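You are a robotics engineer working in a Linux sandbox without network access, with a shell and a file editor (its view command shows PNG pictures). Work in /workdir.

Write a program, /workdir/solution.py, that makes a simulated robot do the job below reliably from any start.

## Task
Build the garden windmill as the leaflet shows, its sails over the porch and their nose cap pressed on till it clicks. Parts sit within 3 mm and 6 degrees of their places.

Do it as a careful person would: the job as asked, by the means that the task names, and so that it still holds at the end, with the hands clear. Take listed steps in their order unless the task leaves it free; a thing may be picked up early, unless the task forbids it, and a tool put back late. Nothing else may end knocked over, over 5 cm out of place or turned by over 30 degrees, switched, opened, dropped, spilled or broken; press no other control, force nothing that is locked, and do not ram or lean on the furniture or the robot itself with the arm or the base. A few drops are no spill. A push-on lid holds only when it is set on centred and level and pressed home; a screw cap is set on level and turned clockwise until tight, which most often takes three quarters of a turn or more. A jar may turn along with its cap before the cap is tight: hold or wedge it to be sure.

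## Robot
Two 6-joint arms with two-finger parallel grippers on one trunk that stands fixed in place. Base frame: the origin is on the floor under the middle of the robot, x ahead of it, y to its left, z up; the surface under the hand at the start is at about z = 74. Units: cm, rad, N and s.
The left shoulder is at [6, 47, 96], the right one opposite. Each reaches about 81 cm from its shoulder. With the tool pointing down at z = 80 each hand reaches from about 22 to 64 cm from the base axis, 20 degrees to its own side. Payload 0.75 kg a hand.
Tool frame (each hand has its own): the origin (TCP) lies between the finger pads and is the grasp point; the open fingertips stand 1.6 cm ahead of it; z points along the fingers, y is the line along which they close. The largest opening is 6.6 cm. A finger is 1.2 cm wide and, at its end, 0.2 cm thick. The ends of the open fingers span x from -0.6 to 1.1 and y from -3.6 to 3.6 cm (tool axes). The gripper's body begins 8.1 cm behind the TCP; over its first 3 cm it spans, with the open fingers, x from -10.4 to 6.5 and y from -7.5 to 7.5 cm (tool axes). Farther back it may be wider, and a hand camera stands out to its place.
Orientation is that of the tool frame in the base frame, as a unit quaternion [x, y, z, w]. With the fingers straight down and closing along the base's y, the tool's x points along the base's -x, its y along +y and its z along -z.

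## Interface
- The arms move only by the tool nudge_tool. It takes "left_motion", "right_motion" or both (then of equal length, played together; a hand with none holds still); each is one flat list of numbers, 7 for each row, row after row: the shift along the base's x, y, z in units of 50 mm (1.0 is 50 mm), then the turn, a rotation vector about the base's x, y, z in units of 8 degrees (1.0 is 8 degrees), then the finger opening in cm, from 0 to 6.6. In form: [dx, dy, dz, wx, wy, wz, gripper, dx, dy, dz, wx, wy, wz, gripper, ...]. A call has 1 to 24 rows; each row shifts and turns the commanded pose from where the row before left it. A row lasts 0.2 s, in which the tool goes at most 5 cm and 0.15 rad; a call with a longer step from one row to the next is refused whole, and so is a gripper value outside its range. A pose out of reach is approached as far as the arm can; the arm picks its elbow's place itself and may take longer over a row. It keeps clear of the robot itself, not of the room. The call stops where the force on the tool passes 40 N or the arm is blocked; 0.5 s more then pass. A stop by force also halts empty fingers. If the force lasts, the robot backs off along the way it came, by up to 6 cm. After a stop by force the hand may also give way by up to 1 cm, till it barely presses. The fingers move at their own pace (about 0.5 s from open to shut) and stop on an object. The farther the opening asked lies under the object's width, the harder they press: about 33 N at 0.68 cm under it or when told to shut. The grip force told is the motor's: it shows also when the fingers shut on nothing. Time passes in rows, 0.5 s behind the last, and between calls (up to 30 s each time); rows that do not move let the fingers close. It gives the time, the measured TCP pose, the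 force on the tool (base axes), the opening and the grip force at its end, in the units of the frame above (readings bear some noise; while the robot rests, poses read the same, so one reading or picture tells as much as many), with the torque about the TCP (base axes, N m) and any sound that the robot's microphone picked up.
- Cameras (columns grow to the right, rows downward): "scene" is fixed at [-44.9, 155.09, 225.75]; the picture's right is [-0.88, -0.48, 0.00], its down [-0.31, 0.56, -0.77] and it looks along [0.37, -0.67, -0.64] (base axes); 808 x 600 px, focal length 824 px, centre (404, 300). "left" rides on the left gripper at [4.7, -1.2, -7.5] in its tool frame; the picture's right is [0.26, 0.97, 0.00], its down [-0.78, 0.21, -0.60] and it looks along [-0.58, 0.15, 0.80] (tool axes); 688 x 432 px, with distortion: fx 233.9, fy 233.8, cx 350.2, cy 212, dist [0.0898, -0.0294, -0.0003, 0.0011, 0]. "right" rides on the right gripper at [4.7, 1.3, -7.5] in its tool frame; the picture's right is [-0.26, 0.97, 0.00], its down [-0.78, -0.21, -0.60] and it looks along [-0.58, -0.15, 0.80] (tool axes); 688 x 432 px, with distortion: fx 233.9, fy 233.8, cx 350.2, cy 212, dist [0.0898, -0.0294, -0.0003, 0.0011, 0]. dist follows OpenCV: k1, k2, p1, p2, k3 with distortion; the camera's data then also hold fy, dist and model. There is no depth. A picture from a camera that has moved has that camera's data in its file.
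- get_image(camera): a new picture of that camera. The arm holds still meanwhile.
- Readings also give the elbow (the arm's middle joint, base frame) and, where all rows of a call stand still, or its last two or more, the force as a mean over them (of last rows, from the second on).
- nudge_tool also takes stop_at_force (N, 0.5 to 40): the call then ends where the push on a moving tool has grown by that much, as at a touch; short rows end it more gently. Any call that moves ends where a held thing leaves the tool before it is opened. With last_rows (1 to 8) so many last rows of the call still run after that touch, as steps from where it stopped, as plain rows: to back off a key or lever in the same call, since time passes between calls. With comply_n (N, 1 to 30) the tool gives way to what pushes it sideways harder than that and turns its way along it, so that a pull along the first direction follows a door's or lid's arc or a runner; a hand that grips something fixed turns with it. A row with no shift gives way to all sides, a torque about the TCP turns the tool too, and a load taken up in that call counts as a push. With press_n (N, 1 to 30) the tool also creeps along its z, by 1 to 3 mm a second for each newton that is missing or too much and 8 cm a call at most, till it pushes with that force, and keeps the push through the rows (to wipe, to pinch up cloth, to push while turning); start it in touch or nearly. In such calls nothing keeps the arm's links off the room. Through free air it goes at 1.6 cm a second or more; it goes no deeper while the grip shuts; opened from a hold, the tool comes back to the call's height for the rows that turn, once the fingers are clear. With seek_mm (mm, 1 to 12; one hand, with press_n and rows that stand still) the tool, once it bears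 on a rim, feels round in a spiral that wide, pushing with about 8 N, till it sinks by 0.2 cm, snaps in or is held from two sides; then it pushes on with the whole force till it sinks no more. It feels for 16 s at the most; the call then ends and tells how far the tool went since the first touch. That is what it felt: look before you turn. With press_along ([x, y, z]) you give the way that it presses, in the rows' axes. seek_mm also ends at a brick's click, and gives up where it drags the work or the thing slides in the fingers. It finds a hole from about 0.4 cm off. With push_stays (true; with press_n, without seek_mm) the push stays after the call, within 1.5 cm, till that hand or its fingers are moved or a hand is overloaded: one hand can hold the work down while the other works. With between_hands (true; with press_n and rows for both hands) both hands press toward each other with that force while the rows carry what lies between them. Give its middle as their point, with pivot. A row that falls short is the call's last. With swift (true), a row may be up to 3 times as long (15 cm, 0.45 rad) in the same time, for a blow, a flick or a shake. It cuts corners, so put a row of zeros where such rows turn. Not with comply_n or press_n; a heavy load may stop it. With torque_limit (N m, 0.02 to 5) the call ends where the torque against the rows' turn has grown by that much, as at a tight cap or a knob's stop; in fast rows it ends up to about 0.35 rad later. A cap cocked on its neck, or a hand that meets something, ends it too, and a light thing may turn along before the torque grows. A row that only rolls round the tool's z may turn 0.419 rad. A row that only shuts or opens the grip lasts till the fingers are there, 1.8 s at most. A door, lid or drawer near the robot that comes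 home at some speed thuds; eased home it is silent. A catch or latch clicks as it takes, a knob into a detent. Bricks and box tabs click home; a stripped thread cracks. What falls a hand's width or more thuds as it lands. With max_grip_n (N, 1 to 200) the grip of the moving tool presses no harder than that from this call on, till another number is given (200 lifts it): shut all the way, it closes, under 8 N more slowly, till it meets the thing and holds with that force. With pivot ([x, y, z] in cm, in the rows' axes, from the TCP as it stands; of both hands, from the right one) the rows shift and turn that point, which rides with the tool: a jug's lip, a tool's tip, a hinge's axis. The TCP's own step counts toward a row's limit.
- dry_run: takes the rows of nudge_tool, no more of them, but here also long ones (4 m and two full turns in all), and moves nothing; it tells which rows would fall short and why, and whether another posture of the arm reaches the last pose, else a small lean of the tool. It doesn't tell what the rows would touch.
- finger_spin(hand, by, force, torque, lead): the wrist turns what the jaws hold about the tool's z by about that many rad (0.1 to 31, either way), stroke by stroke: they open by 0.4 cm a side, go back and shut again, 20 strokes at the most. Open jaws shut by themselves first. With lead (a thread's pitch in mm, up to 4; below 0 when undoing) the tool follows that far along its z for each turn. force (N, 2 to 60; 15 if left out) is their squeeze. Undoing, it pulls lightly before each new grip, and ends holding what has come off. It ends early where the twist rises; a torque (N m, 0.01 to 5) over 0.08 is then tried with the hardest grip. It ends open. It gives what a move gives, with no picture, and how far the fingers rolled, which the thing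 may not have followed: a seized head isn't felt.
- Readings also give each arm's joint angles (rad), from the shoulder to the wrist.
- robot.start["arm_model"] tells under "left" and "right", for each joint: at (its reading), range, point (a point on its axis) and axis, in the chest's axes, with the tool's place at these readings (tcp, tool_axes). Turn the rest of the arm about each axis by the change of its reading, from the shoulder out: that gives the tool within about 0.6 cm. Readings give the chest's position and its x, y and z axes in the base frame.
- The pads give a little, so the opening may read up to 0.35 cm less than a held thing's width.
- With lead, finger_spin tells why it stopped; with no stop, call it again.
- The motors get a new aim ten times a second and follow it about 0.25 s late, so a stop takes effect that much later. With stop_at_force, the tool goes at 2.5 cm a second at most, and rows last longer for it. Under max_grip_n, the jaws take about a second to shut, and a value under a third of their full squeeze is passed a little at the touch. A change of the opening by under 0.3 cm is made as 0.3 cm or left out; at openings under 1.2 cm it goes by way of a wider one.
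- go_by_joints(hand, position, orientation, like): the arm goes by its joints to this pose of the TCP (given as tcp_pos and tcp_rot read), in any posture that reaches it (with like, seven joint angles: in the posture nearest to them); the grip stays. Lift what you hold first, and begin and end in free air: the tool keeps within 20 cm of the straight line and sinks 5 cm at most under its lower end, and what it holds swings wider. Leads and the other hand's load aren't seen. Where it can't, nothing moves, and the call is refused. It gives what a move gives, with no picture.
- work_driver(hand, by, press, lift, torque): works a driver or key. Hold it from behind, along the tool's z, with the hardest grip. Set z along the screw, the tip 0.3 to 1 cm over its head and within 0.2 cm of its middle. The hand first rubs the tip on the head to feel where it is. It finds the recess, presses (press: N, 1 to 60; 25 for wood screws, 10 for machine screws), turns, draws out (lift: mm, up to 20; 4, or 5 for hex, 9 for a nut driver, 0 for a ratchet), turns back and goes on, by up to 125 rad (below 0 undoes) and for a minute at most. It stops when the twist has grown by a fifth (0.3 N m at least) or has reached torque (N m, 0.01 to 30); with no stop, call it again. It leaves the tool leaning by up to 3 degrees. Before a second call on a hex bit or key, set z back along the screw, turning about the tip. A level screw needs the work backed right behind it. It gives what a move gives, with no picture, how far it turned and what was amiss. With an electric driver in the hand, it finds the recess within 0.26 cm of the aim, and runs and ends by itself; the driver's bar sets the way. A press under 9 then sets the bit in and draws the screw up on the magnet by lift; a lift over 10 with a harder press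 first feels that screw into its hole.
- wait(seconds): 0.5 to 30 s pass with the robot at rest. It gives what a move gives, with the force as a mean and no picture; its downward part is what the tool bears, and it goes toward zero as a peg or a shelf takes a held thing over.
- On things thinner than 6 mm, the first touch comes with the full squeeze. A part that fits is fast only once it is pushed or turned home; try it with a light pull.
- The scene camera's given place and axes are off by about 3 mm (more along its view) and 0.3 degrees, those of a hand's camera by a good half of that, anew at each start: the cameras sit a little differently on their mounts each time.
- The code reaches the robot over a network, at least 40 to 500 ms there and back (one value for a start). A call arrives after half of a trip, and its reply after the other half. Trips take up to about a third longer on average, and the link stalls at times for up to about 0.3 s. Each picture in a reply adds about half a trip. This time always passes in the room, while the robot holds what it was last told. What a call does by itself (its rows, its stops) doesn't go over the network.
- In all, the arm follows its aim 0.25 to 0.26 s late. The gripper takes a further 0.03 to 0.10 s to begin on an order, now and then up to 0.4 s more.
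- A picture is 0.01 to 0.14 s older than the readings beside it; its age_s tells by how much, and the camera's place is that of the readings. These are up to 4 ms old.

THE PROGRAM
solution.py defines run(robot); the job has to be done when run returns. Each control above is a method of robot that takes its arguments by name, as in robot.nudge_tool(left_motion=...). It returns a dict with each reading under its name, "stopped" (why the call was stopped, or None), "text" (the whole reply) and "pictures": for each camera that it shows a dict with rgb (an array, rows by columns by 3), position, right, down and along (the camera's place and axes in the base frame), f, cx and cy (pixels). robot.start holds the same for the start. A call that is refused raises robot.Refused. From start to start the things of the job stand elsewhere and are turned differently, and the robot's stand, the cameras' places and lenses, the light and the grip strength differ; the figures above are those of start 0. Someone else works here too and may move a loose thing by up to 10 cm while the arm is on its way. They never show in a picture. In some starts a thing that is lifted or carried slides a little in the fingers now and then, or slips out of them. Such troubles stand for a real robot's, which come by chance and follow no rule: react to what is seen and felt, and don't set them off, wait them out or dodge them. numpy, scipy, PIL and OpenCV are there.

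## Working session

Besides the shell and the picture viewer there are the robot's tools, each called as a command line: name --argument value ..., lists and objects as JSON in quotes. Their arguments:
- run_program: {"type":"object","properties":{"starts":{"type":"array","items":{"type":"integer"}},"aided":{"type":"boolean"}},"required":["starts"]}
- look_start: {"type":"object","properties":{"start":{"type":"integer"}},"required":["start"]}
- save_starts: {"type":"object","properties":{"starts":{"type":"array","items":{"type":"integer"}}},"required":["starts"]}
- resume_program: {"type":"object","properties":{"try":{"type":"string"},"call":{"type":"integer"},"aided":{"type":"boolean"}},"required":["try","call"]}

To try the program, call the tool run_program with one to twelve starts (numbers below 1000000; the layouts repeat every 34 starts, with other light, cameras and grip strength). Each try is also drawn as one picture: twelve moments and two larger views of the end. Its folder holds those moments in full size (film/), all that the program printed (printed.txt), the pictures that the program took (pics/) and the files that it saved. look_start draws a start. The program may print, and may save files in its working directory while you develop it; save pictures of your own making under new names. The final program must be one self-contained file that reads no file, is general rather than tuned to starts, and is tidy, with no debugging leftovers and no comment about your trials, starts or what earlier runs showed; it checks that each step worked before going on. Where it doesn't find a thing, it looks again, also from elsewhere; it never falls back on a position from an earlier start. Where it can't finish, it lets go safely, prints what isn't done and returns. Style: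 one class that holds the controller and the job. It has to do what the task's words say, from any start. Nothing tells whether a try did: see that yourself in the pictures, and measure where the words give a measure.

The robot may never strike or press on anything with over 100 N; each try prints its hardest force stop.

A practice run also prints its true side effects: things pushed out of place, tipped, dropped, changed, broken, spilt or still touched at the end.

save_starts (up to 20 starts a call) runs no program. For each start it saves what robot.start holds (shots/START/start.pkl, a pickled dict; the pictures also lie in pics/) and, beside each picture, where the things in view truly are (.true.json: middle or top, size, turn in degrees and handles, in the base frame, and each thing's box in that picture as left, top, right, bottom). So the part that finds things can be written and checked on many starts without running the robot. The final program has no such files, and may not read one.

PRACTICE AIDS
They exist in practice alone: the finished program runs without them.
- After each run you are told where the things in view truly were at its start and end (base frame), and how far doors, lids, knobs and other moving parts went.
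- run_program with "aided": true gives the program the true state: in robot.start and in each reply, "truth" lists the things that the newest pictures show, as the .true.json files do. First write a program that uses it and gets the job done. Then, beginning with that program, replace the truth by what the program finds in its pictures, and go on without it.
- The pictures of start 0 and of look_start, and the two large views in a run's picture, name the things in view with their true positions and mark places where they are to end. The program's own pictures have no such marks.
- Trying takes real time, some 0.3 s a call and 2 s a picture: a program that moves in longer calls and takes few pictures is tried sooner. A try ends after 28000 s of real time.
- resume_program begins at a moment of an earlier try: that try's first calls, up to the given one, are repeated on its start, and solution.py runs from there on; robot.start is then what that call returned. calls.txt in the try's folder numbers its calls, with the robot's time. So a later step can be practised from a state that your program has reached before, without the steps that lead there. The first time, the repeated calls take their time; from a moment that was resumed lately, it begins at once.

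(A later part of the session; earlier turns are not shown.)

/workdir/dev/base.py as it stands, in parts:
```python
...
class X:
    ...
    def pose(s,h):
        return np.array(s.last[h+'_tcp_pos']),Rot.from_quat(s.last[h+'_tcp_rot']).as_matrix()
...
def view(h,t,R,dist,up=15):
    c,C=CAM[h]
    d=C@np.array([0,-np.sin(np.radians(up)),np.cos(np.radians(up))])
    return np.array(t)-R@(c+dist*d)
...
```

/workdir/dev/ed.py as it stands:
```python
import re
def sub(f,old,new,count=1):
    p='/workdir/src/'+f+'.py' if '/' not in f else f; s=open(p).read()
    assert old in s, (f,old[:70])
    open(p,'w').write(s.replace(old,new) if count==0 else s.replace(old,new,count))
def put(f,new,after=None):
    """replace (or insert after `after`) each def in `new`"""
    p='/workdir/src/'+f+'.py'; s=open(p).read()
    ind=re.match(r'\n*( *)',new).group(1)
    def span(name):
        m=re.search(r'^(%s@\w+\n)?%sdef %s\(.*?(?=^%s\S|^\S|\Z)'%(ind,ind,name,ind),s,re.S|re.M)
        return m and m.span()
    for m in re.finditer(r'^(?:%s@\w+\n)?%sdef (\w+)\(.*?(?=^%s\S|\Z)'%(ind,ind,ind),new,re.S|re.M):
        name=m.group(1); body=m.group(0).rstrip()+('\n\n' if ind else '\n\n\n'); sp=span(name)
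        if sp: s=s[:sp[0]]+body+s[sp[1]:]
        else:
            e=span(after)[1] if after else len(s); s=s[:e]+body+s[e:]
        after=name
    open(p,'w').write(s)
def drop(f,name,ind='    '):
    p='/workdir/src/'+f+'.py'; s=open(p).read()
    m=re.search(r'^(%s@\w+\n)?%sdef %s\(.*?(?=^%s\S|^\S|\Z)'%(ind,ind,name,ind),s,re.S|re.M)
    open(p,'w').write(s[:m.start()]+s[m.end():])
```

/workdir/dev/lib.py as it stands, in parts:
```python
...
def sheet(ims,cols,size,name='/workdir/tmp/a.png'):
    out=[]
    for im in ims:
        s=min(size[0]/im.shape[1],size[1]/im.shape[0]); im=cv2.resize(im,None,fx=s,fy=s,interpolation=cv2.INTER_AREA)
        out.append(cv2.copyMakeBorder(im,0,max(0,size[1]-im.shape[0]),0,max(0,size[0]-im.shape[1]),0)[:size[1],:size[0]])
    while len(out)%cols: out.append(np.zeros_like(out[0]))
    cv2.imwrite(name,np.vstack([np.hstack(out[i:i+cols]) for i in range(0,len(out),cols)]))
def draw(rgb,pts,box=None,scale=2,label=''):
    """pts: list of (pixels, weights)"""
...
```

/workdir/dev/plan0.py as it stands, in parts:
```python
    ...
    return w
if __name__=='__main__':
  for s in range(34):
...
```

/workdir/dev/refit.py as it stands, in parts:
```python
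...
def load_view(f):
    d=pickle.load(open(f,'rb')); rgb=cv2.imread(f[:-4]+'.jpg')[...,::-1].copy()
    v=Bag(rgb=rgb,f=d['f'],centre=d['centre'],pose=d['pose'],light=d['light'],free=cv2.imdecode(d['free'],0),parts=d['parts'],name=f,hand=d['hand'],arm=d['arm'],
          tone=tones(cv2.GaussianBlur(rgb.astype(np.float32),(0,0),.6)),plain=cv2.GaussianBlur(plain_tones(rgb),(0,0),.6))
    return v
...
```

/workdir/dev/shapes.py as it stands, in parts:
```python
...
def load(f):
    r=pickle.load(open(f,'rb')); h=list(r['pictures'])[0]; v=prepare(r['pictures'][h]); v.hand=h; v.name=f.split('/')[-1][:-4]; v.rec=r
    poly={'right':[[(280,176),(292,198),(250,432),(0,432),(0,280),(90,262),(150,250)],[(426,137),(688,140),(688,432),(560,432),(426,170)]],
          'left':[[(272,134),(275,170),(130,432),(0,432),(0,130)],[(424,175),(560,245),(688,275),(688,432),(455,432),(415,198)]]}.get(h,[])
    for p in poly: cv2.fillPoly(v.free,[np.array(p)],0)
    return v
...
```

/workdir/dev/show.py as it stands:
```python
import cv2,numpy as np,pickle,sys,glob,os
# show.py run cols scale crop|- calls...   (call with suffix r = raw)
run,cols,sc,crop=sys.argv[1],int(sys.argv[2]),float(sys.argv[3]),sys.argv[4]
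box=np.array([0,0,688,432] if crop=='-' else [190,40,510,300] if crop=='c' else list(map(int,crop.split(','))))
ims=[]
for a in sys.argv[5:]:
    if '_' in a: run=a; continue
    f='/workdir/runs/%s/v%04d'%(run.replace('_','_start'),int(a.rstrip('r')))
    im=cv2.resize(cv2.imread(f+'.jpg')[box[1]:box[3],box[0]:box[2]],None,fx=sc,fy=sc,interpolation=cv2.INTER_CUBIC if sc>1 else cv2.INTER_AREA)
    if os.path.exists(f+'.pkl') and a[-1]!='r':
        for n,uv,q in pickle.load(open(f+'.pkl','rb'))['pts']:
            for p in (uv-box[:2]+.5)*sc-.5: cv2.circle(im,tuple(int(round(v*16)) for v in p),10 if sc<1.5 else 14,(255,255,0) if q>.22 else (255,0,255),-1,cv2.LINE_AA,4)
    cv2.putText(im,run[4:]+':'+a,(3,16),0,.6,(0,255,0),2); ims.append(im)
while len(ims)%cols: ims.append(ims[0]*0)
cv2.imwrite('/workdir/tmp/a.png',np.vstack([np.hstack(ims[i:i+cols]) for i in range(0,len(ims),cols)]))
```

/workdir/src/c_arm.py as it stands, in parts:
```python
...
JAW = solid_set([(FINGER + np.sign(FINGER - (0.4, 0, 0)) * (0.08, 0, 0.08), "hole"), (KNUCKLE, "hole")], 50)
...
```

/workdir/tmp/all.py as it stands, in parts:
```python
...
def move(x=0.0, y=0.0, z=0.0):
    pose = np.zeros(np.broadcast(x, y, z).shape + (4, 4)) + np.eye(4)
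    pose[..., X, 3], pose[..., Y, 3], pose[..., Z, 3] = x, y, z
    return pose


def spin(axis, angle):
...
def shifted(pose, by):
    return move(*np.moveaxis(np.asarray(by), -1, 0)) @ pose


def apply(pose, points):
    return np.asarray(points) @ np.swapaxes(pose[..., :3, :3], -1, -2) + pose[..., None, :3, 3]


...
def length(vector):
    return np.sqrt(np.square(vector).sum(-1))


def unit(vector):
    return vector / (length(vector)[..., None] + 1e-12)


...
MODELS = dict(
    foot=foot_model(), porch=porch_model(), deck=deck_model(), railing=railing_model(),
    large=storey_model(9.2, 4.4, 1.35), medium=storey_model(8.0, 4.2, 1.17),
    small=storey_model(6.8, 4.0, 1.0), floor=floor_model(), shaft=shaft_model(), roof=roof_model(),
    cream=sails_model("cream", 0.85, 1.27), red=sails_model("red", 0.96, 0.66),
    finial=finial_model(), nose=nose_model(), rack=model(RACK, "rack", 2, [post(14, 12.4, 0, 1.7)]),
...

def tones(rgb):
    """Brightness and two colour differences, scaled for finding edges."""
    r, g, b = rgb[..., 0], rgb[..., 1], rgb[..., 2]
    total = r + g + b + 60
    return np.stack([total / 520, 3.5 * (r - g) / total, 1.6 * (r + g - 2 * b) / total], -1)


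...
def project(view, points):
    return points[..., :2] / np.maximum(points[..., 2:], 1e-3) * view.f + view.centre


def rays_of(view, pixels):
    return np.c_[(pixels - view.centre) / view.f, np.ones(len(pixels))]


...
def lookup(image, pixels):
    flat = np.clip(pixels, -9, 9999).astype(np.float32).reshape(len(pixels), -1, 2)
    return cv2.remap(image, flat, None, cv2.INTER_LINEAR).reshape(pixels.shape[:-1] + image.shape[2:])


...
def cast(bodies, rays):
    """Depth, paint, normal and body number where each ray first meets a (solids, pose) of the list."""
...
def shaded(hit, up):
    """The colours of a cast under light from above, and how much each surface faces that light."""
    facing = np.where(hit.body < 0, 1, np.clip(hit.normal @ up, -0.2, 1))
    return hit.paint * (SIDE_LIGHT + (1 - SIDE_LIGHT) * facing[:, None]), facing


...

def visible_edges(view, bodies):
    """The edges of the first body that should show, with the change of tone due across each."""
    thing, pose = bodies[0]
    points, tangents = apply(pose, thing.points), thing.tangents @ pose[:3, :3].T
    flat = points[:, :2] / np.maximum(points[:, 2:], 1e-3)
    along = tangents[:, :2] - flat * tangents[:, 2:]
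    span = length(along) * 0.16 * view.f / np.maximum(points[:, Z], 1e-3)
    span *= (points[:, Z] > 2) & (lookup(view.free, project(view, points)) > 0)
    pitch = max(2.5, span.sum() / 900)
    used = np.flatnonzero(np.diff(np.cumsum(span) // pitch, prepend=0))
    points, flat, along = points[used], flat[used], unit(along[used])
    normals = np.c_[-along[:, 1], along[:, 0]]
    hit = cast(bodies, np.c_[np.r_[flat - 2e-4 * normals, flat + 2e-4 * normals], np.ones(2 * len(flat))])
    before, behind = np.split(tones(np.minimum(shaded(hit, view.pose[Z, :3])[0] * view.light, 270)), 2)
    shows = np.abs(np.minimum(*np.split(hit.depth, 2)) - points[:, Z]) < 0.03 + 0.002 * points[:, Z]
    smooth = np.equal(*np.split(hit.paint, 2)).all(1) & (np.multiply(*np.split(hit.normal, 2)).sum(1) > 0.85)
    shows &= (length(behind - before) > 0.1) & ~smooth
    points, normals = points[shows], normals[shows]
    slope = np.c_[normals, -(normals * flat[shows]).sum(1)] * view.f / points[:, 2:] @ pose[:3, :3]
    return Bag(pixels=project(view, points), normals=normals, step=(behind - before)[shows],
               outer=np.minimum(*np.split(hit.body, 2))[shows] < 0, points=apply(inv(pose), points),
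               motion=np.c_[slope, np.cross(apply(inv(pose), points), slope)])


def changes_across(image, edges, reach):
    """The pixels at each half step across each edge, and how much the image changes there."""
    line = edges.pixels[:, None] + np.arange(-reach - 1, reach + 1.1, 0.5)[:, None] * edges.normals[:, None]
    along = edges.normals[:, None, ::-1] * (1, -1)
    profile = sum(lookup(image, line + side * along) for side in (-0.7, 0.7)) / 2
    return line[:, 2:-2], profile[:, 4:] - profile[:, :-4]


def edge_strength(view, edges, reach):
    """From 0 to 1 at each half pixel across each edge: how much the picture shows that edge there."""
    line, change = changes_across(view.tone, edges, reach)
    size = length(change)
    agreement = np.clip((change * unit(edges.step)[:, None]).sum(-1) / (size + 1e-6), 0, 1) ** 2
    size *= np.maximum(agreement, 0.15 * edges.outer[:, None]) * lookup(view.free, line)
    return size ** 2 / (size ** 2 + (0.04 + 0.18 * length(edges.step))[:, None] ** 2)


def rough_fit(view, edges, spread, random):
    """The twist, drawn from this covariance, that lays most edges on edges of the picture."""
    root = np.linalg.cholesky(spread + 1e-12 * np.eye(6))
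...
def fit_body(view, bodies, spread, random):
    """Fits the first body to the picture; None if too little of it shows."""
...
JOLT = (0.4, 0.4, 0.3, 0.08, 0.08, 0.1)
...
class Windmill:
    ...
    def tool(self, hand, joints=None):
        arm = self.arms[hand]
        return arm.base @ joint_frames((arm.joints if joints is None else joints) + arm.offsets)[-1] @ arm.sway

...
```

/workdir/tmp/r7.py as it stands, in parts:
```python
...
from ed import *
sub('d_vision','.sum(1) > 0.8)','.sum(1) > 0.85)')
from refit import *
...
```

```bash
cd /workdir && for s in 28 33 7; do echo == $s; tail -22 runs/029_start$s/log.txt | cut -c1-200; done; ls runs/029_start28 | tail -20
```

```text
== 28
87 lower [ 0.04  0.02  0.95 -0.01 -0.    0.  ] [0. 0. 0.]
88 lower [-0.    0.03  0.63 -0.01 -0.   -0.  ] [0. 0. 0.]
89 lower [-0.04  0.02  0.35 -0.01 -0.   -0.  ] [0. 0. 0.]
90 lower [ 0.01  0.06  0.11 -0.01 -0.   -0.  ] [0. 0. 0.]
91 lower [ 0.03  0.02  0.06 -0.01 -0.    0.01] [0. 0. 0.]
92 lower [ 0.05  0.03  0.06 -0.01 -0.    0.  ] [0. 0. 0.]
97   look left rac:27 flo:42 rai1:29 rai3:26 rai5:23 rai7:24 nos:67 dec:45
97     true age deck [36.1, -10.9, 81.4] -179.00 0 [79.8, 83.0] err [-0.3  -0.19  0.07]
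97 left deck True [ 0.04  0.04  0.08 -0.    0.    0.  ]
97 ===== railing 1 cpu 14
97 plan railing 1 right 0.85 0.50 -0.50
100   look right rac:32 rai3:43 rai7:48 rai5:49 med:71 sma:65 rai4:37 rai2:47 rai8:36 rai6:11 rai1:40
100     true  railing [36.9, 10.7, 76.6] -88.00 0 [75.0, 78.2] err [-0.43 -0.25 -0.01]
100     true age deck [36.1, -10.9, 81.4] -179.00 0 [79.8, 83.0] err [-0.3  -0.19  0.07]
103   look right rac:25 rai5:43 rai7:43 rai1:26 rai3:28 rai2:46 med:70 rai8:25 rai6:16
103     true  railing [36.9, 10.7, 76.6] -88.00 0 [75.0, 78.2] err [-0.42 -0.24 -0.01]
103     true age deck [36.1, -10.9, 81.4] -179.00 0 [79.8, 83.0] err [-0.3  -0.2   0.07]
103 at grip [ 0.14 -0.01  0.05  0.    0.    0.  ]
106   look right rac:41 rai3:45 rai5:56 rai7:49 rai8:51 lar:81 rai6:39 rai4:39 rai2:20 rai1:21
106     true  railing [36.9, 10.8, 80.2] -88.00 1 [78.6, 81.8] err [-0.43 -0.39 -0.04]
106     true age deck [36.1, -10.9, 81.4] -179.00 0 [79.8, 83.0] err [-0.3  -0.2   0.07]
106 FAIL railing 1 the railing 1 is not in the hand
== 33
80 lower [ 0.04  0.1   0.08 -0.   -0.    0.  ] [0. 0. 0.]
81 lower [ 0.07  0.11  0.07 -0.   -0.01  0.  ] [0. 0. 0.]
86   look left rac:41 flo:57 rai1:34 rai3:34 cre:43 rai5:20 rai2:15 rai4:11 dec:52
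86     true age deck [48.9, -1.5, 81.4] 109.00 0 [79.8, 83.0] err [ 0.39 -0.82  0.07]
86 left deck True [ 0.    0.06  0.08 -0.   -0.    0.  ]
86 ===== railing 1 cpu 13
86 plan railing 1 left 0.47 0.50 -0.34
89   look left rac:27 foo:24 rai7:47 rai3:36 rai5:43 dec:39 cre:48 flo:40 por:10 rai2:34 rai1:40
89     true  railing [33.9, 12.2, 76.6] -89.00 0 [75.0, 78.2] err [ 0.48 -0.68 -0.03]
89     true age deck [48.9, -1.5, 81.4] 109.00 0 [79.8, 83.0] err [ 0.39 -0.82  0.05]
92   look left rac:26 rai7:38 rai5:38 rai1:27 rai3:28 foo:30 rai2:31 flo:41 rai4:38 cre:51
92     true  railing [33.9, 12.2, 76.6] -89.00 0 [75.0, 78.2] err [ 0.48 -0.68 -0.03]
92     true age deck [48.9, -1.5, 81.4] 109.00 0 [79.8, 83.0] err [ 0.39 -0.82  0.05]
92 at grip [-0.13  0.03 -0.1  -0.    0.    0.  ]
95   look left rac:34 foo:25 rai3:39 rai5:48 rai7:43 rai1:23
95     true  railing [34.0, 12.1, 80.2] -89.00 0 [78.6, 81.8] err [ 0.49 -0.62 -0.07]
95     true age deck [48.9, -1.5, 81.4] 109.00 0 [79.8, 83.0] err [ 0.39 -0.82  0.06]
95 held 0.38 [ 0.2   0.01  0.02  0.    0.   -0.  ]
97   look left dec:54 flo:54 red:62 rai1:11
97     true  railing [41.7, -4.0, 85.0] -71.00 0 [83.4, 86.6] err [ 0.35 -0.71  0.01]
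97     true age deck [48.9, -1.5, 81.4] 109.00 0 [79.8, 83.0] err [ 0.39 -0.81  0.05]
97 FAIL railing 1 the railing 1 is not in the hand
== 7
83   look left flo:38 rac:31 rai8:11 fin:59 roo:69 dec:46
83     true age deck [48.6, 3.6, 83.0] -165.00 0 [81.3, 84.7] err [-0.74 -0.23  0.03]
83 hover [0.   0.   1.65] [ 0.05  0.02  1.65 -0.   -0.01  0.  ] [-0.2   0.03 -0.2 ]
86   look left flo:38 rac:32 rai8:10 fin:57 dec:47
86     true age deck [48.5, 3.7, 82.9] -165.00 0 [81.3, 84.6] err [-0.71 -0.29  0.07]
86 hover [0.   0.   1.65] [-0.01 -0.04  1.59 -0.   -0.01 -0.  ] [-0.21  0.04 -0.24]
87 lower [-0.06  0.08  1.26  0.   -0.01 -0.  ] [-0. -0. -0.]
88 lower [-0.05 -0.07  0.93 -0.   -0.01 -0.  ] [-0. -0. -0.]
89 lower [-0.04 -0.02  0.51  0.   -0.01 -0.  ] [-0. -0. -0.]
90 lower [-0.02 -0.01  0.28  0.   -0.01 -0.  ] [-0. -0. -0.]
91 lower [-0.03 -0.04  0.09 -0.   -0.01 -0.  ] [-0. -0. -0.]
92 lower [ 0.05  0.01  0.04  0.   -0.01 -0.  ] [-0. -0. -0.]
93 lower [ 0.09  0.02  0.04  0.   -0.01 -0.  ] [-0. -0. -0.]
98   look left rac:40 flo:47 rai8:30 rai6:24 rai4:15 fin:37 roo:53 rai7:10 rai5:2 rai2:14 dec:48
98     true age deck [48.5, 3.6, 81.4] -165.00 0 [79.8, 83.0] err [-0.66 -0.23  0.02]
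98 left deck True [ 0.03 -0.01  0.04 -0.   -0.    0.  ]
98 ===== railing 1 cpu 13
98 plan railing 1 left 0.35 0.50 -0.17
100   look left rac:24 rai7:40 rai3:27 rai5:32 sma:60 rai2:39 rai1:21
100     true  railing [23.5, 31.2, 76.6] -96.00 0 [75.0, 78.2] err [-0.56 -0.2  -0.  ]
100     true age deck [48.5, 3.6, 81.4] -165.00 0 [79.8, 83.0] err [-0.66 -0.22  0.01]
100 FAIL railing 1 the railing 1 is not where it was
v0069.jpg
v0069.pkl
v0072.jpg
v0072.pkl
v0075.jpg
v0075.pkl
v0079.jpg
v0079.pkl
v0082.jpg
v0082.pkl
v0085.jpg
v0085.pkl
v0097.jpg
v0097.pkl
v0100.jpg
v0100.pkl
v0103.jpg
v0103.pkl
v0106.jpg
v0106.pkl
```

```bash
cd /workdir && cat dev/refit.py
```

```text
from lib import *
from scipy.spatial import cKDTree
def load_view(f):
    d=pickle.load(open(f,'rb')); rgb=cv2.imread(f[:-4]+'.jpg')[...,::-1].copy()
    v=Bag(rgb=rgb,f=d['f'],centre=d['centre'],pose=d['pose'],light=d['light'],free=cv2.imdecode(d['free'],0),parts=d['parts'],name=f,hand=d['hand'],arm=d['arm'],
          tone=tones(cv2.GaussianBlur(rgb.astype(np.float32),(0,0),.6)),plain=cv2.GaussianBlur(plain_tones(rgb),(0,0),.6))
    return v
def index_points(shapes,spacing=.16):
    P=[];I=[];base=0
    for corners,_ in shapes:
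        faces=ConvexHull(corners).equations
        faces=faces[np.unique(faces.round(4)+0.0,axis=0,return_index=True)[1]]
        on=(np.abs(corners@faces[:,:3].T+faces[:,3])<1e-3).astype(int)
        for i,j in np.argwhere(np.triu(on@on.T,1)>=2):
            a,b=corners[i],corners[j]; c=max(1,round(length(b-a)/spacing))
            for k in range(c): P.append(a+(b-a)*(k+.5)/c); I.append((base+i,base+j,(k+.5)/c))
        base+=len(corners)
    return cKDTree(np.array(P)),np.array(I)
def views_of(name,runs='026',maxd=26,minpts=40,most=45):
    out=[]
    for f in sorted(glob.glob(f'/workdir/runs/{runs}_start*/v*.pkl')):
        d=pickle.load(open(f,'rb'))
        for n,uv,q in d['pts']:
            if n.split()[0]==name and len(uv)>=minpts:
                dist=length(place_of(d['pose'])-place_of(d['parts'][n]))
                if dist<maxd: out.append((dist/len(uv)**.5,f,n))
    out=sorted(out)[:most]
    return [(load_view(f),n) for _,f,n in out]
def refit(name,make,P,fixed={},iters=4,V=None,loose=.1,turn=.01,**kw):
    V=V or views_of(name,**kw); keys=list(P); p=np.array([P[k] for k in keys],float); p0=p.copy()
    sig=np.array([fixed.get(k,.3) for k in keys]); rnd=np.random.default_rng(0)
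    poses=[inv(v.pose)@v.parts[n] for v,n in V]
    mk=lambda p: make(Bag(**dict(zip(keys,p))))
    for it in range(iters):
        shapes=mk(p); thing=solid_set(shapes,.16); tree,I=index_points(shapes)
        C=lambda p: np.vstack([c for c,_ in mk(p)])
        dC=np.stack([(C(p+1e-4*e)-C(p))/1e-4 for e in np.eye(len(p))],-1)
        H=np.diag(sig**-2.); g=H@(p0-p); res=[]; Q=[]; last=[]
        for k,(v,n) in enumerate(V):
            others=[(MODELS[o.split()[0]],inv(v.pose)@T) for o,T in v.parts.items() if o!=n and length(place_of(T)-place_of(v.parts[n]))<25]
            sp=np.diag(np.repeat([loose,turn],3)**2)*(1 if it==0 else .1)
            fit=fit_body(v,[(thing,poses[k])]+others,sp,rnd)
            if not fit or fit.quality<.1: continue
            poses[k]=poses[k]@twist(fit.step)
            e=visible_edges(v,[(thing,poses[k])]+others)
            if len(e.pixels)<10: continue
            strength,size=edge_strength(v,e,3),length(changes_across(v.plain,e,3)[1]); a,b,c=size[:,:-2],size[:,1:-1],size[:,2:]; peak=(b>a)&(b>=c)
            off=np.arange(-2.5,2.6,.5)+.25*(c-a)/np.maximum(2*b-a-c,1e-6)*peak
            W=peak*strength[:,1:-1]/(1+(off/(2.5 if it<iters-2 else 1.5))**2)**2; ch=W.argmax(1); r=np.arange(len(ch)); W,off=W[r,ch],off[r,ch]
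            ii=I[tree.query(e.points)[1]]; t=ii[:,2,None,None]; dP=(1-t)*dC[ii[:,0].astype(int)]+t*dC[ii[:,1].astype(int)]
            Jp=np.einsum('ni,nij->nj',e.motion[:,:3],dP); Jx=np.c_[e.motion,np.tanh(2*e.step[:,0])]
            pr=np.diag(np.r_[np.repeat([2*loose,2*turn],3),.1]**-2.); drift=np.r_[untwist(inv(inv(v.pose)@v.parts[n])@poses[k]),0]
            A=(Jx.T*W)@Jx+pr; B=(Jx.T*W)@Jp; bx=(Jx.T*W)@off-pr@drift
            H+=(Jp.T*W)@Jp-B.T@inv(A)@B; g+=(Jp.T*W)@off-B.T@inv(A)@bx
            res.append(np.sqrt((W*off**2).sum()/W.sum())); Q.append(fit.quality); last.append((k,A,B,bx)); v.e=e; v.W=W; v.off=off
        d=np.linalg.solve(H,g); p=p+d
        for k,A,B,bx in last: poses[k]=poses[k]@twist((inv(A)@(bx-B@d))[:6])
        if it in (0,iters-1): print(name,len(res),'views rms %.2f q %.3f'%(np.mean(res),np.mean(Q)),'bleed %.2f'%np.mean([(inv(A)@bx)[6] for k,A,B,bx in last]))
    print('  '+', '.join('%s=%.3f(%d)'%(k,x,s*1e3) for k,x,s in zip(keys,p,np.sqrt(np.diag(inv(H))))))
    return V
def crops(V,n=6,size=(440,400),cols=3,raw=False,skip=1):
    ims=[]
    for v,_ in [x for x in V if hasattr(x[0],'e')][::skip][:n]:
        lo,hi=v.e.pixels.min(0)-10,v.e.pixels.max(0)+10; b=np.r_[np.maximum(lo,0),np.minimum(hi,(688,432))].astype(int)
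        s=min(size[0]/(b[2]-b[0]),size[1]/(b[3]-b[1]))
        g=(255*(v.rgb/255.)**.7).astype(np.uint8)
        ims.append(draw(g,[] if raw else [(v.e.pixels,v.W)],b,s,v.name[-12:-4]))
    return ims
```

```bash
cd /workdir && python dev/show.py 029_28 3 2 220,40,460,280 100r 106r 029_33 95r 97r 029_7 100r 100
```

```text
(no output)
```

View /workdir/tmp/a.png

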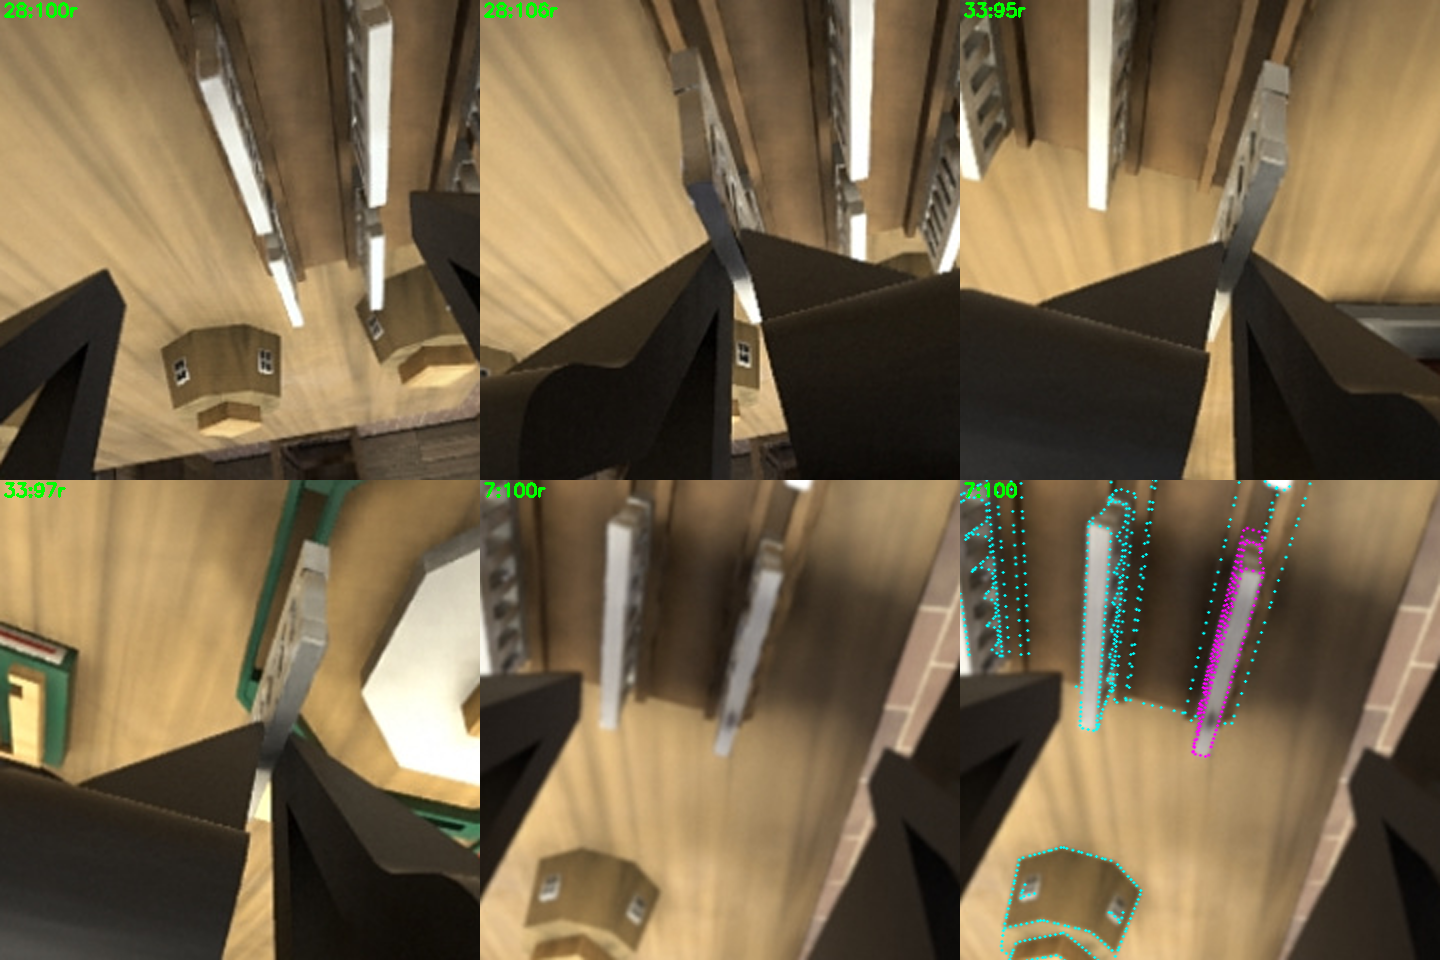

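```bash
cd /workdir && ls runs | sed 's/_start.*//' | uniq -c | tail -8; for r in 026 027 028 029; do echo $r $(ls runs/${r}_start*/v*.pkl 2>/dev/null | wc -l); done; df -h . | tail -1; cat > dev/qual.py <<'EOF'
from refit import *
def bodies_for(v,n,pose):
    into=inv(v.pose); tool=v.pose@inv(v.arm.mount)
    B=[(MODELS[n.split()[0]],into@pose)]+[(MODELS[o.split()[0]],into@T) for o,T in v.parts.items() if o!=n]
    B+=[(JAW,into@tool@np.diag([1,s,1,1])@move(y=v.arm.width/2)) for s in (1,-1)]
    boxes=[project(v,apply(at,t.corners)) for t,at in B]
    return [b for b,c in zip(B,boxes) if (c.min(0)<=boxes[0].max(0)).all() and (c.max(0)>=boxes[0].min(0)).all()]
WHOLE=None
def test(runs,step=1):
    global WHOLE
    rnd=np.random.default_rng(0); r2=np.random.default_rng(1); out={}
    for f in sorted(sum([glob.glob(f'/workdir/runs/{r}_start*/v*.pkl') for r in runs],[]))[::step]:
        v=load_view(f)
        for n,uv,q in pickle.load(open(f,'rb'))['pts']:
            if n[:4]=='rail' and n[-1] not in '125': continue
            held=v.arm.load==n; u=v
            if held: u=Bag(**{**vars(v),'free':(v.rgb.sum(-1)>0).astype(np.uint8)})
            fit=fit_body(u,bodies_for(v,n,v.parts[n]),np.diag(np.repeat([.05,.01],3)**2),rnd)
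            a=r2.uniform(0,6.3); wrong=shifted(v.parts[n],np.array([np.cos(a),np.sin(a),0])*r2.uniform(2.5,5))@spin(Z,r2.uniform(-.5,.5))
            bad=fit_body(u,bodies_for(v,n,wrong),np.diag(np.square(JOLT)),rnd)
            o=out.setdefault(n.split()[0]+'*'*held,([],[]))
            if fit and len(fit.weights)>25: o[0].append((fit.quality,len(fit.weights),f[14:]))
            if bad and len(bad.weights)>25: o[1].append((bad.quality,len(bad.weights),f[14:]))
    for n,(a,b) in sorted(out.items()):
        if a and b: print('%-9s %3d true'%(n,len(a)),np.percentile([x[0] for x in a],[0,5,25,50]),' false',np.percentile([x[0] for x in b],[50,75,95,100]),min(a)[1:])
    print('cpu',time.process_time())
    return out
if __name__=='__main__': test(sys.argv[1].split(','),int(sys.argv[2]))
EOF
cd dev && python qual.py 029 1
```

```text
      1 022
      1 023
      1 024
      1 025
      3 026
      3 027
      1 028
      3 029
026 225
027 22
028 0
029 55
/dev/vda        252G  3.5G   78G   5% /
block       6 true [0.58 0.58 0.61 0.62]  false [0.24 0.26 0.3  0.32] (122, '029_start28/v0040.pkl')
cream      14 true [0.38 0.39 0.41 0.46]  false [0.13 0.26 0.57 0.62] (29, '029_start7/v0053.pkl')
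deck       17 true [0.36 0.38 0.44 0.46]  false [0.05 0.07 0.28 0.45] (73, '029_start28/v0033.pkl')
deck*      15 true [0.42 0.42 0.42 0.43]  false [0.04 0.05 0.07 0.08] (278, '029_start28/v0082.pkl')
finial     16 true [0.07 0.21 0.28 0.39]  false [0.02 0.04 0.08 0.09] (60, '029_start28/v0062.pkl')
floor      31 true [0.37 0.38 0.42 0.46]  false [0.13 0.17 0.28 0.52] (324, '029_start7/v0073.pkl')
foot       27 true [0.24 0.26 0.36 0.4 ]  false [0.05 0.08 0.25 0.63] (217, '029_start33/v0095.pkl')
large       3 true [0.55 0.56 0.58 0.6 ]  false [0.17 0.21 0.24 0.24] (60, '029_start28/v0066.pkl')
medium      2 true [0.71 0.71 0.71 0.72]  false [0.19 0.25 0.29 0.3 ] (91, '029_start28/v0103.pkl')
nose        6 true [0.63 0.63 0.64 0.66]  false [0.04 0.15 0.42 0.48] (31, '029_start33/v0029.pkl')
porch       9 true [0.38 0.4  0.49 0.52]  false [0.01 0.02 0.05 0.06] (134, '029_start7/v0032.pkl')
porch*     14 true [0.34 0.4  0.44 0.47]  false [0.01 0.04 0.07 0.09] (143, '029_start7/v0035.pkl')
rack       36 true [0.11 0.16 0.26 0.3 ]  false [0.17 0.26 0.39 0.43] (160, '029_start28/v0072.pkl')
railing    43 true [0.02 0.04 0.21 0.32]  false [0.1  0.21 0.42 0.56] (40, '029_start28/v0079.pkl')
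railing*    3 true [0.11 0.12 0.16 0.22]  false [0.01 0.02 0.03 0.03] (160, '029_start33/v0097.pkl')
roof        9 true [0.37 0.4  0.45 0.46]  false [0.07 0.17 0.26 0.26] (30, '029_start7/v0062.pkl')
small       2 true [0.6  0.6  0.61 0.63]  false [0.09 0.11 0.13 0.14] (188, '029_start7/v0100.pkl')
cpu 11.149501474
```

```bash
cd /workdir && cp -r src tmp/src_029 && cd dev && python - <<'EOF'
from ed import *
put('d_vision','''
def visible_edges(view, bodies):
    """The edges of the first body that should show, with the change of tone due across each."""
    thing, pose = bodies[0]
    points, tangents = apply(pose, thing.points), thing.tangents @ pose[:3, :3].T
    flat = points[:, :2] / np.maximum(points[:, 2:], 1e-3)
    along = tangents[:, :2] - flat * tangents[:, 2:]
    span = length(along) * 0.16 * view.f / np.maximum(points[:, Z], 1e-3)
    span *= (points[:, Z] > 2) & (lookup(view.free, project(view, points)) > 0)
    pitch = max(2.5, span.sum() / 900)
    used = np.flatnonzero(np.diff(np.cumsum(span) // pitch, prepend=0))
    used = used[cast(bodies, np.c_[flat[used], np.ones(len(used))]).depth > 0.998 * points[used, Z] - 0.03]
    points, flat, along = points[used], flat[used], unit(along[used])
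    normals = np.c_[-along[:, 1], along[:, 0]]
    beside = np.vstack([flat + pixels / view.f * normals for pixels in (-FAR, -0.05, 0.05, FAR)])
    hit = cast(bodies, np.c_[beside, np.ones(len(beside))])
    due = np.split(tones(np.minimum(shaded(hit, view.pose[Z, :3])[0] * view.light, 270)), 4)
    paint, normal, body = (np.split(values, 4) for values in (hit.paint, hit.normal, hit.body))
    step = (due[3] + due[2] - due[1] - due[0]) / 2
    smooth = (paint[1] == paint[2]).all(1) & ((normal[1] * normal[2]).sum(1) > 0.85)
    shows = (((due[3] - due[0]) * (due[2] - due[1])).sum(1) > 0.01) & ~smooth
    points, normals = points[shows], normals[shows]
    slope = np.c_[normals, -(normals * flat[shows]).sum(1)] * view.f / points[:, 2:] @ pose[:3, :3]
    return Bag(pixels=project(view, points), normals=normals, step=step[shows],
               outer=np.minimum(body[1], body[2])[shows] < 0, points=apply(inv(pose), points),
               motion=np.c_[slope, np.cross(apply(inv(pose), points), slope)])
''')
sub('d_vision','def tones(rgb)','FAR = 1.5\ndef tones(rgb)')
EOF
python qual.py 029 1
```

```text
block       6 true [0.59 0.6  0.62 0.63]  false [0.24 0.26 0.3  0.3 ] (119, '029_start28/v0040.pkl')
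cream      13 true [0.4  0.4  0.44 0.58]  false [0.09 0.28 0.55 0.63] (28, '029_start7/v0042.pkl')
deck       17 true [0.36 0.41 0.46 0.48]  false [0.05 0.09 0.31 0.45] (73, '029_start28/v0033.pkl')
deck*      15 true [0.42 0.43 0.43 0.45]  false [0.03 0.05 0.07 0.07] (280, '029_start28/v0082.pkl')
finial     16 true [0.06 0.21 0.3  0.43]  false [0.02 0.04 0.06 0.06] (63, '029_start28/v0062.pkl')
floor      31 true [0.41 0.44 0.5  0.52]  false [0.15 0.19 0.31 0.37] (305, '029_start7/v0032.pkl')
foot       27 true [0.24 0.28 0.41 0.42]  false [0.05 0.12 0.24 0.62] (217, '029_start33/v0095.pkl')
large       3 true [0.55 0.56 0.57 0.58]  false [0.04 0.1  0.16 0.17] (60, '029_start28/v0066.pkl')
medium      2 true [0.73 0.73 0.74 0.75]  false [0.19 0.25 0.31 0.32] (84, '029_start28/v0103.pkl')
nose        6 true [0.65 0.66 0.69 0.69]  false [0.02 0.04 0.34 0.41] (37, '029_start33/v0029.pkl')
porch       9 true [0.4  0.43 0.53 0.56]  false [0.01 0.02 0.04 0.05] (125, '029_start7/v0032.pkl')
porch*     14 true [0.36 0.43 0.47 0.49]  false [0.02 0.03 0.06 0.07] (135, '029_start7/v0035.pkl')
rack       36 true [0.11 0.16 0.28 0.32]  false [0.16 0.26 0.42 0.45] (160, '029_start28/v0072.pkl')
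railing    33 true [0.21 0.25 0.34 0.46]  false [0.12 0.23 0.55 0.75] (26, '029_start33/v0066.pkl')
railing*    3 true [0.08 0.09 0.15 0.22]  false [0.01 0.01 0.02 0.02] (135, '029_start33/v0097.pkl')
roof        9 true [0.37 0.41 0.49 0.5 ]  false [0.1  0.17 0.36 0.45] (30, '029_start7/v0062.pkl')
small       2 true [0.62 0.62 0.63 0.65]  false [0.1  0.12 0.14 0.15] (176, '029_start7/v0100.pkl')
cpu 13.032989544
```

```bash
cd /workdir/dev && cat > q2.py <<'EOF'
from qual import *
def show(items,size=(480,520),cols=3):
    ims=[]
    for f,n in items:
        v=load_view('/workdir/runs/'+f); u=Bag(**{**vars(v),'free':(v.rgb.sum(-1)>0).astype(np.uint8)}) if v.arm.load==n else v
        B=bodies_for(v,n,v.parts[n]); fit=fit_body(u,B,np.diag(np.repeat([.05,.01],3)**2),np.random.default_rng(0))
        e=fit.edges; P=e.pixels+e.normals*(e.motion@fit.step)[:,None]
        lo,hi=P.min(0)-10,P.max(0)+10; b=np.r_[np.maximum(lo,0),np.minimum(hi,(688,432))].astype(int)
        s=min(size[0]/(b[2]-b[0]),size[1]/(b[3]-b[1]))
        ims.append(draw(v.rgb,[(P,fit.weights)],b,s,'%s %.2f'%(f[-12:-4],fit.quality)))
        px=np.mgrid[b[1]:b[3]:.25,b[0]:b[2]:.25][::-1]; col=shaded(cast(B,rays_of(v,px.reshape(2,-1).T)),v.pose[Z,:3])[0].reshape(px.shape[1:]+(3,))*v.light
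        ims.append(np.minimum(col,255).astype(np.uint8)[...,::-1])
    sheet(ims[::2]+ims[1::2],len(items),size)
if __name__=='__main__': show([('029_start33/v0097.pkl','railing 1'),('029_start33/v0095.pkl','railing 1'),('029_start28/v0106.pkl','railing 1')])
EOF
python q2.py
```

```text
(no output)
```

View /workdir/tmp/a.png

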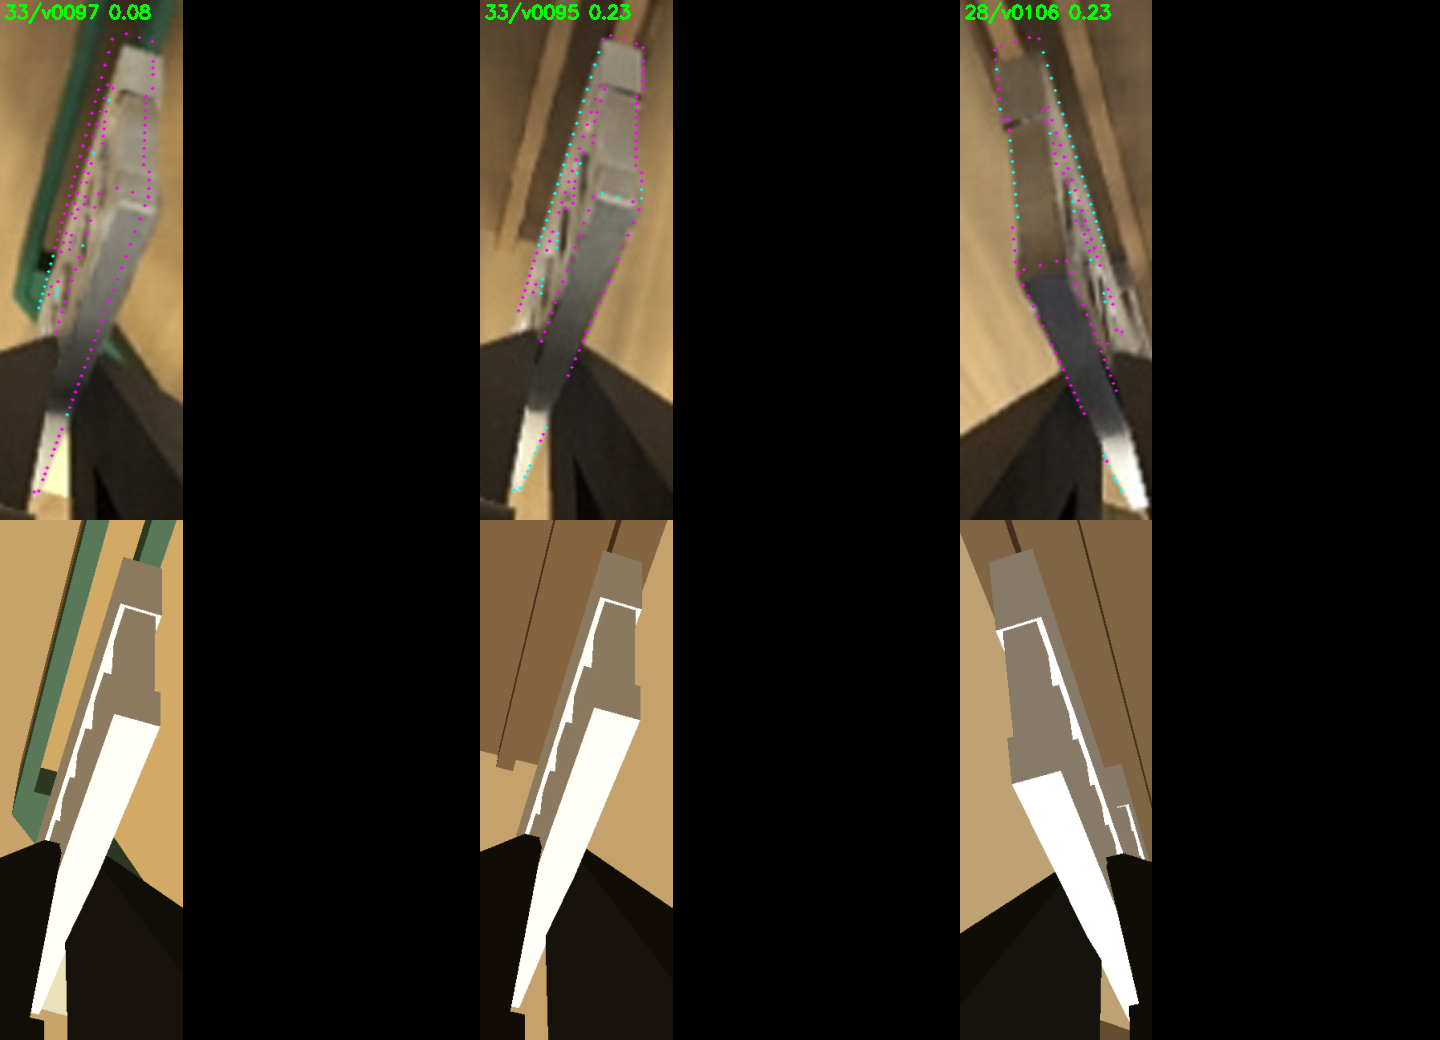

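```bash
cd /workdir/dev && python - <<'EOF'
from ed import *
put('d_vision','''
def edge_strength(view, edges, reach):
    """From 0 to 1 at each half pixel across each edge: how much the picture shows that edge there."""
    line, change = changes_across(view.tone, edges, reach)
    size, hue = length(change), edges.step[:, None, 1:]
    agreement = np.clip((change * unit(edges.step)[:, None]).sum(-1) / (size + 1e-6), 0, 1) ** 2
    by_hue = np.clip(((change[..., 1:] * hue).sum(-1) + 0.01) / (0.4 * np.square(hue).sum(-1) + 0.01), 0, 1)
    size *= np.maximum(np.maximum(agreement, by_hue * edges.shadowed[:, None]), 0.15 * edges.outer[:, None])
    size *= lookup(view.free, line)
    return size ** 2 / (size ** 2 + (0.04 + 0.18 * length(edges.step))[:, None] ** 2)
''')
sub('d_vision','points=apply(inv(pose), points),\n               motion','points=apply(inv(pose), points),\n               shadowed=np.interp(length(points), (13, 20), (0.7, 0.2)), motion')
EOF
python qual.py 029 1; python q2.py
```

```text
block       6 true [0.59 0.6  0.62 0.63]  false [0.23 0.25 0.27 0.28] (119, '029_start28/v0040.pkl')
cream      13 true [0.39 0.4  0.44 0.58]  false [0.1  0.33 0.53 0.62] (28, '029_start7/v0042.pkl')
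deck       17 true [0.33 0.4  0.46 0.48]  false [0.08 0.09 0.31 0.47] (73, '029_start28/v0033.pkl')
deck*      15 true [0.43 0.43 0.43 0.46]  false [0.04 0.05 0.07 0.08] (285, '029_start28/v0072.pkl')
finial     16 true [0.06 0.22 0.31 0.46]  false [0.04 0.05 0.07 0.08] (63, '029_start28/v0062.pkl')
floor      31 true [0.41 0.44 0.5  0.52]  false [0.15 0.19 0.31 0.55] (305, '029_start7/v0032.pkl')
foot       27 true [0.26 0.28 0.42 0.43]  false [0.06 0.11 0.25 0.61] (217, '029_start33/v0095.pkl')
large       3 true [0.55 0.56 0.57 0.58]  false [0.04 0.11 0.16 0.17] (60, '029_start28/v0066.pkl')
medium      2 true [0.73 0.73 0.74 0.75]  false [0.18 0.25 0.3  0.31] (84, '029_start28/v0103.pkl')
nose        6 true [0.65 0.66 0.69 0.69]  false [0.03 0.14 0.35 0.41] (37, '029_start33/v0029.pkl')
porch       9 true [0.41 0.44 0.58 0.63]  false [0.01 0.04 0.1  0.13] (130, '029_start7/v0032.pkl')
porch*     14 true [0.38 0.44 0.47 0.55]  false [0.01 0.03 0.07 0.09] (135, '029_start7/v0035.pkl')
rack       36 true [0.11 0.16 0.3  0.32]  false [0.15 0.26 0.41 0.44] (160, '029_start28/v0072.pkl')
railing    33 true [0.21 0.25 0.34 0.47]  false [0.09 0.26 0.64 0.75] (26, '029_start33/v0066.pkl')
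railing*    3 true [0.29 0.3  0.32 0.34]  false [0.04 0.04 0.04 0.04] (127, '029_start28/v0106.pkl')
roof        9 true [0.37 0.41 0.49 0.5 ]  false [0.1  0.16 0.34 0.44] (30, '029_start7/v0062.pkl')
small       2 true [0.62 0.62 0.63 0.65]  false [0.1  0.12 0.13 0.13] (176, '029_start7/v0100.pkl')
cpu 13.054093649
```

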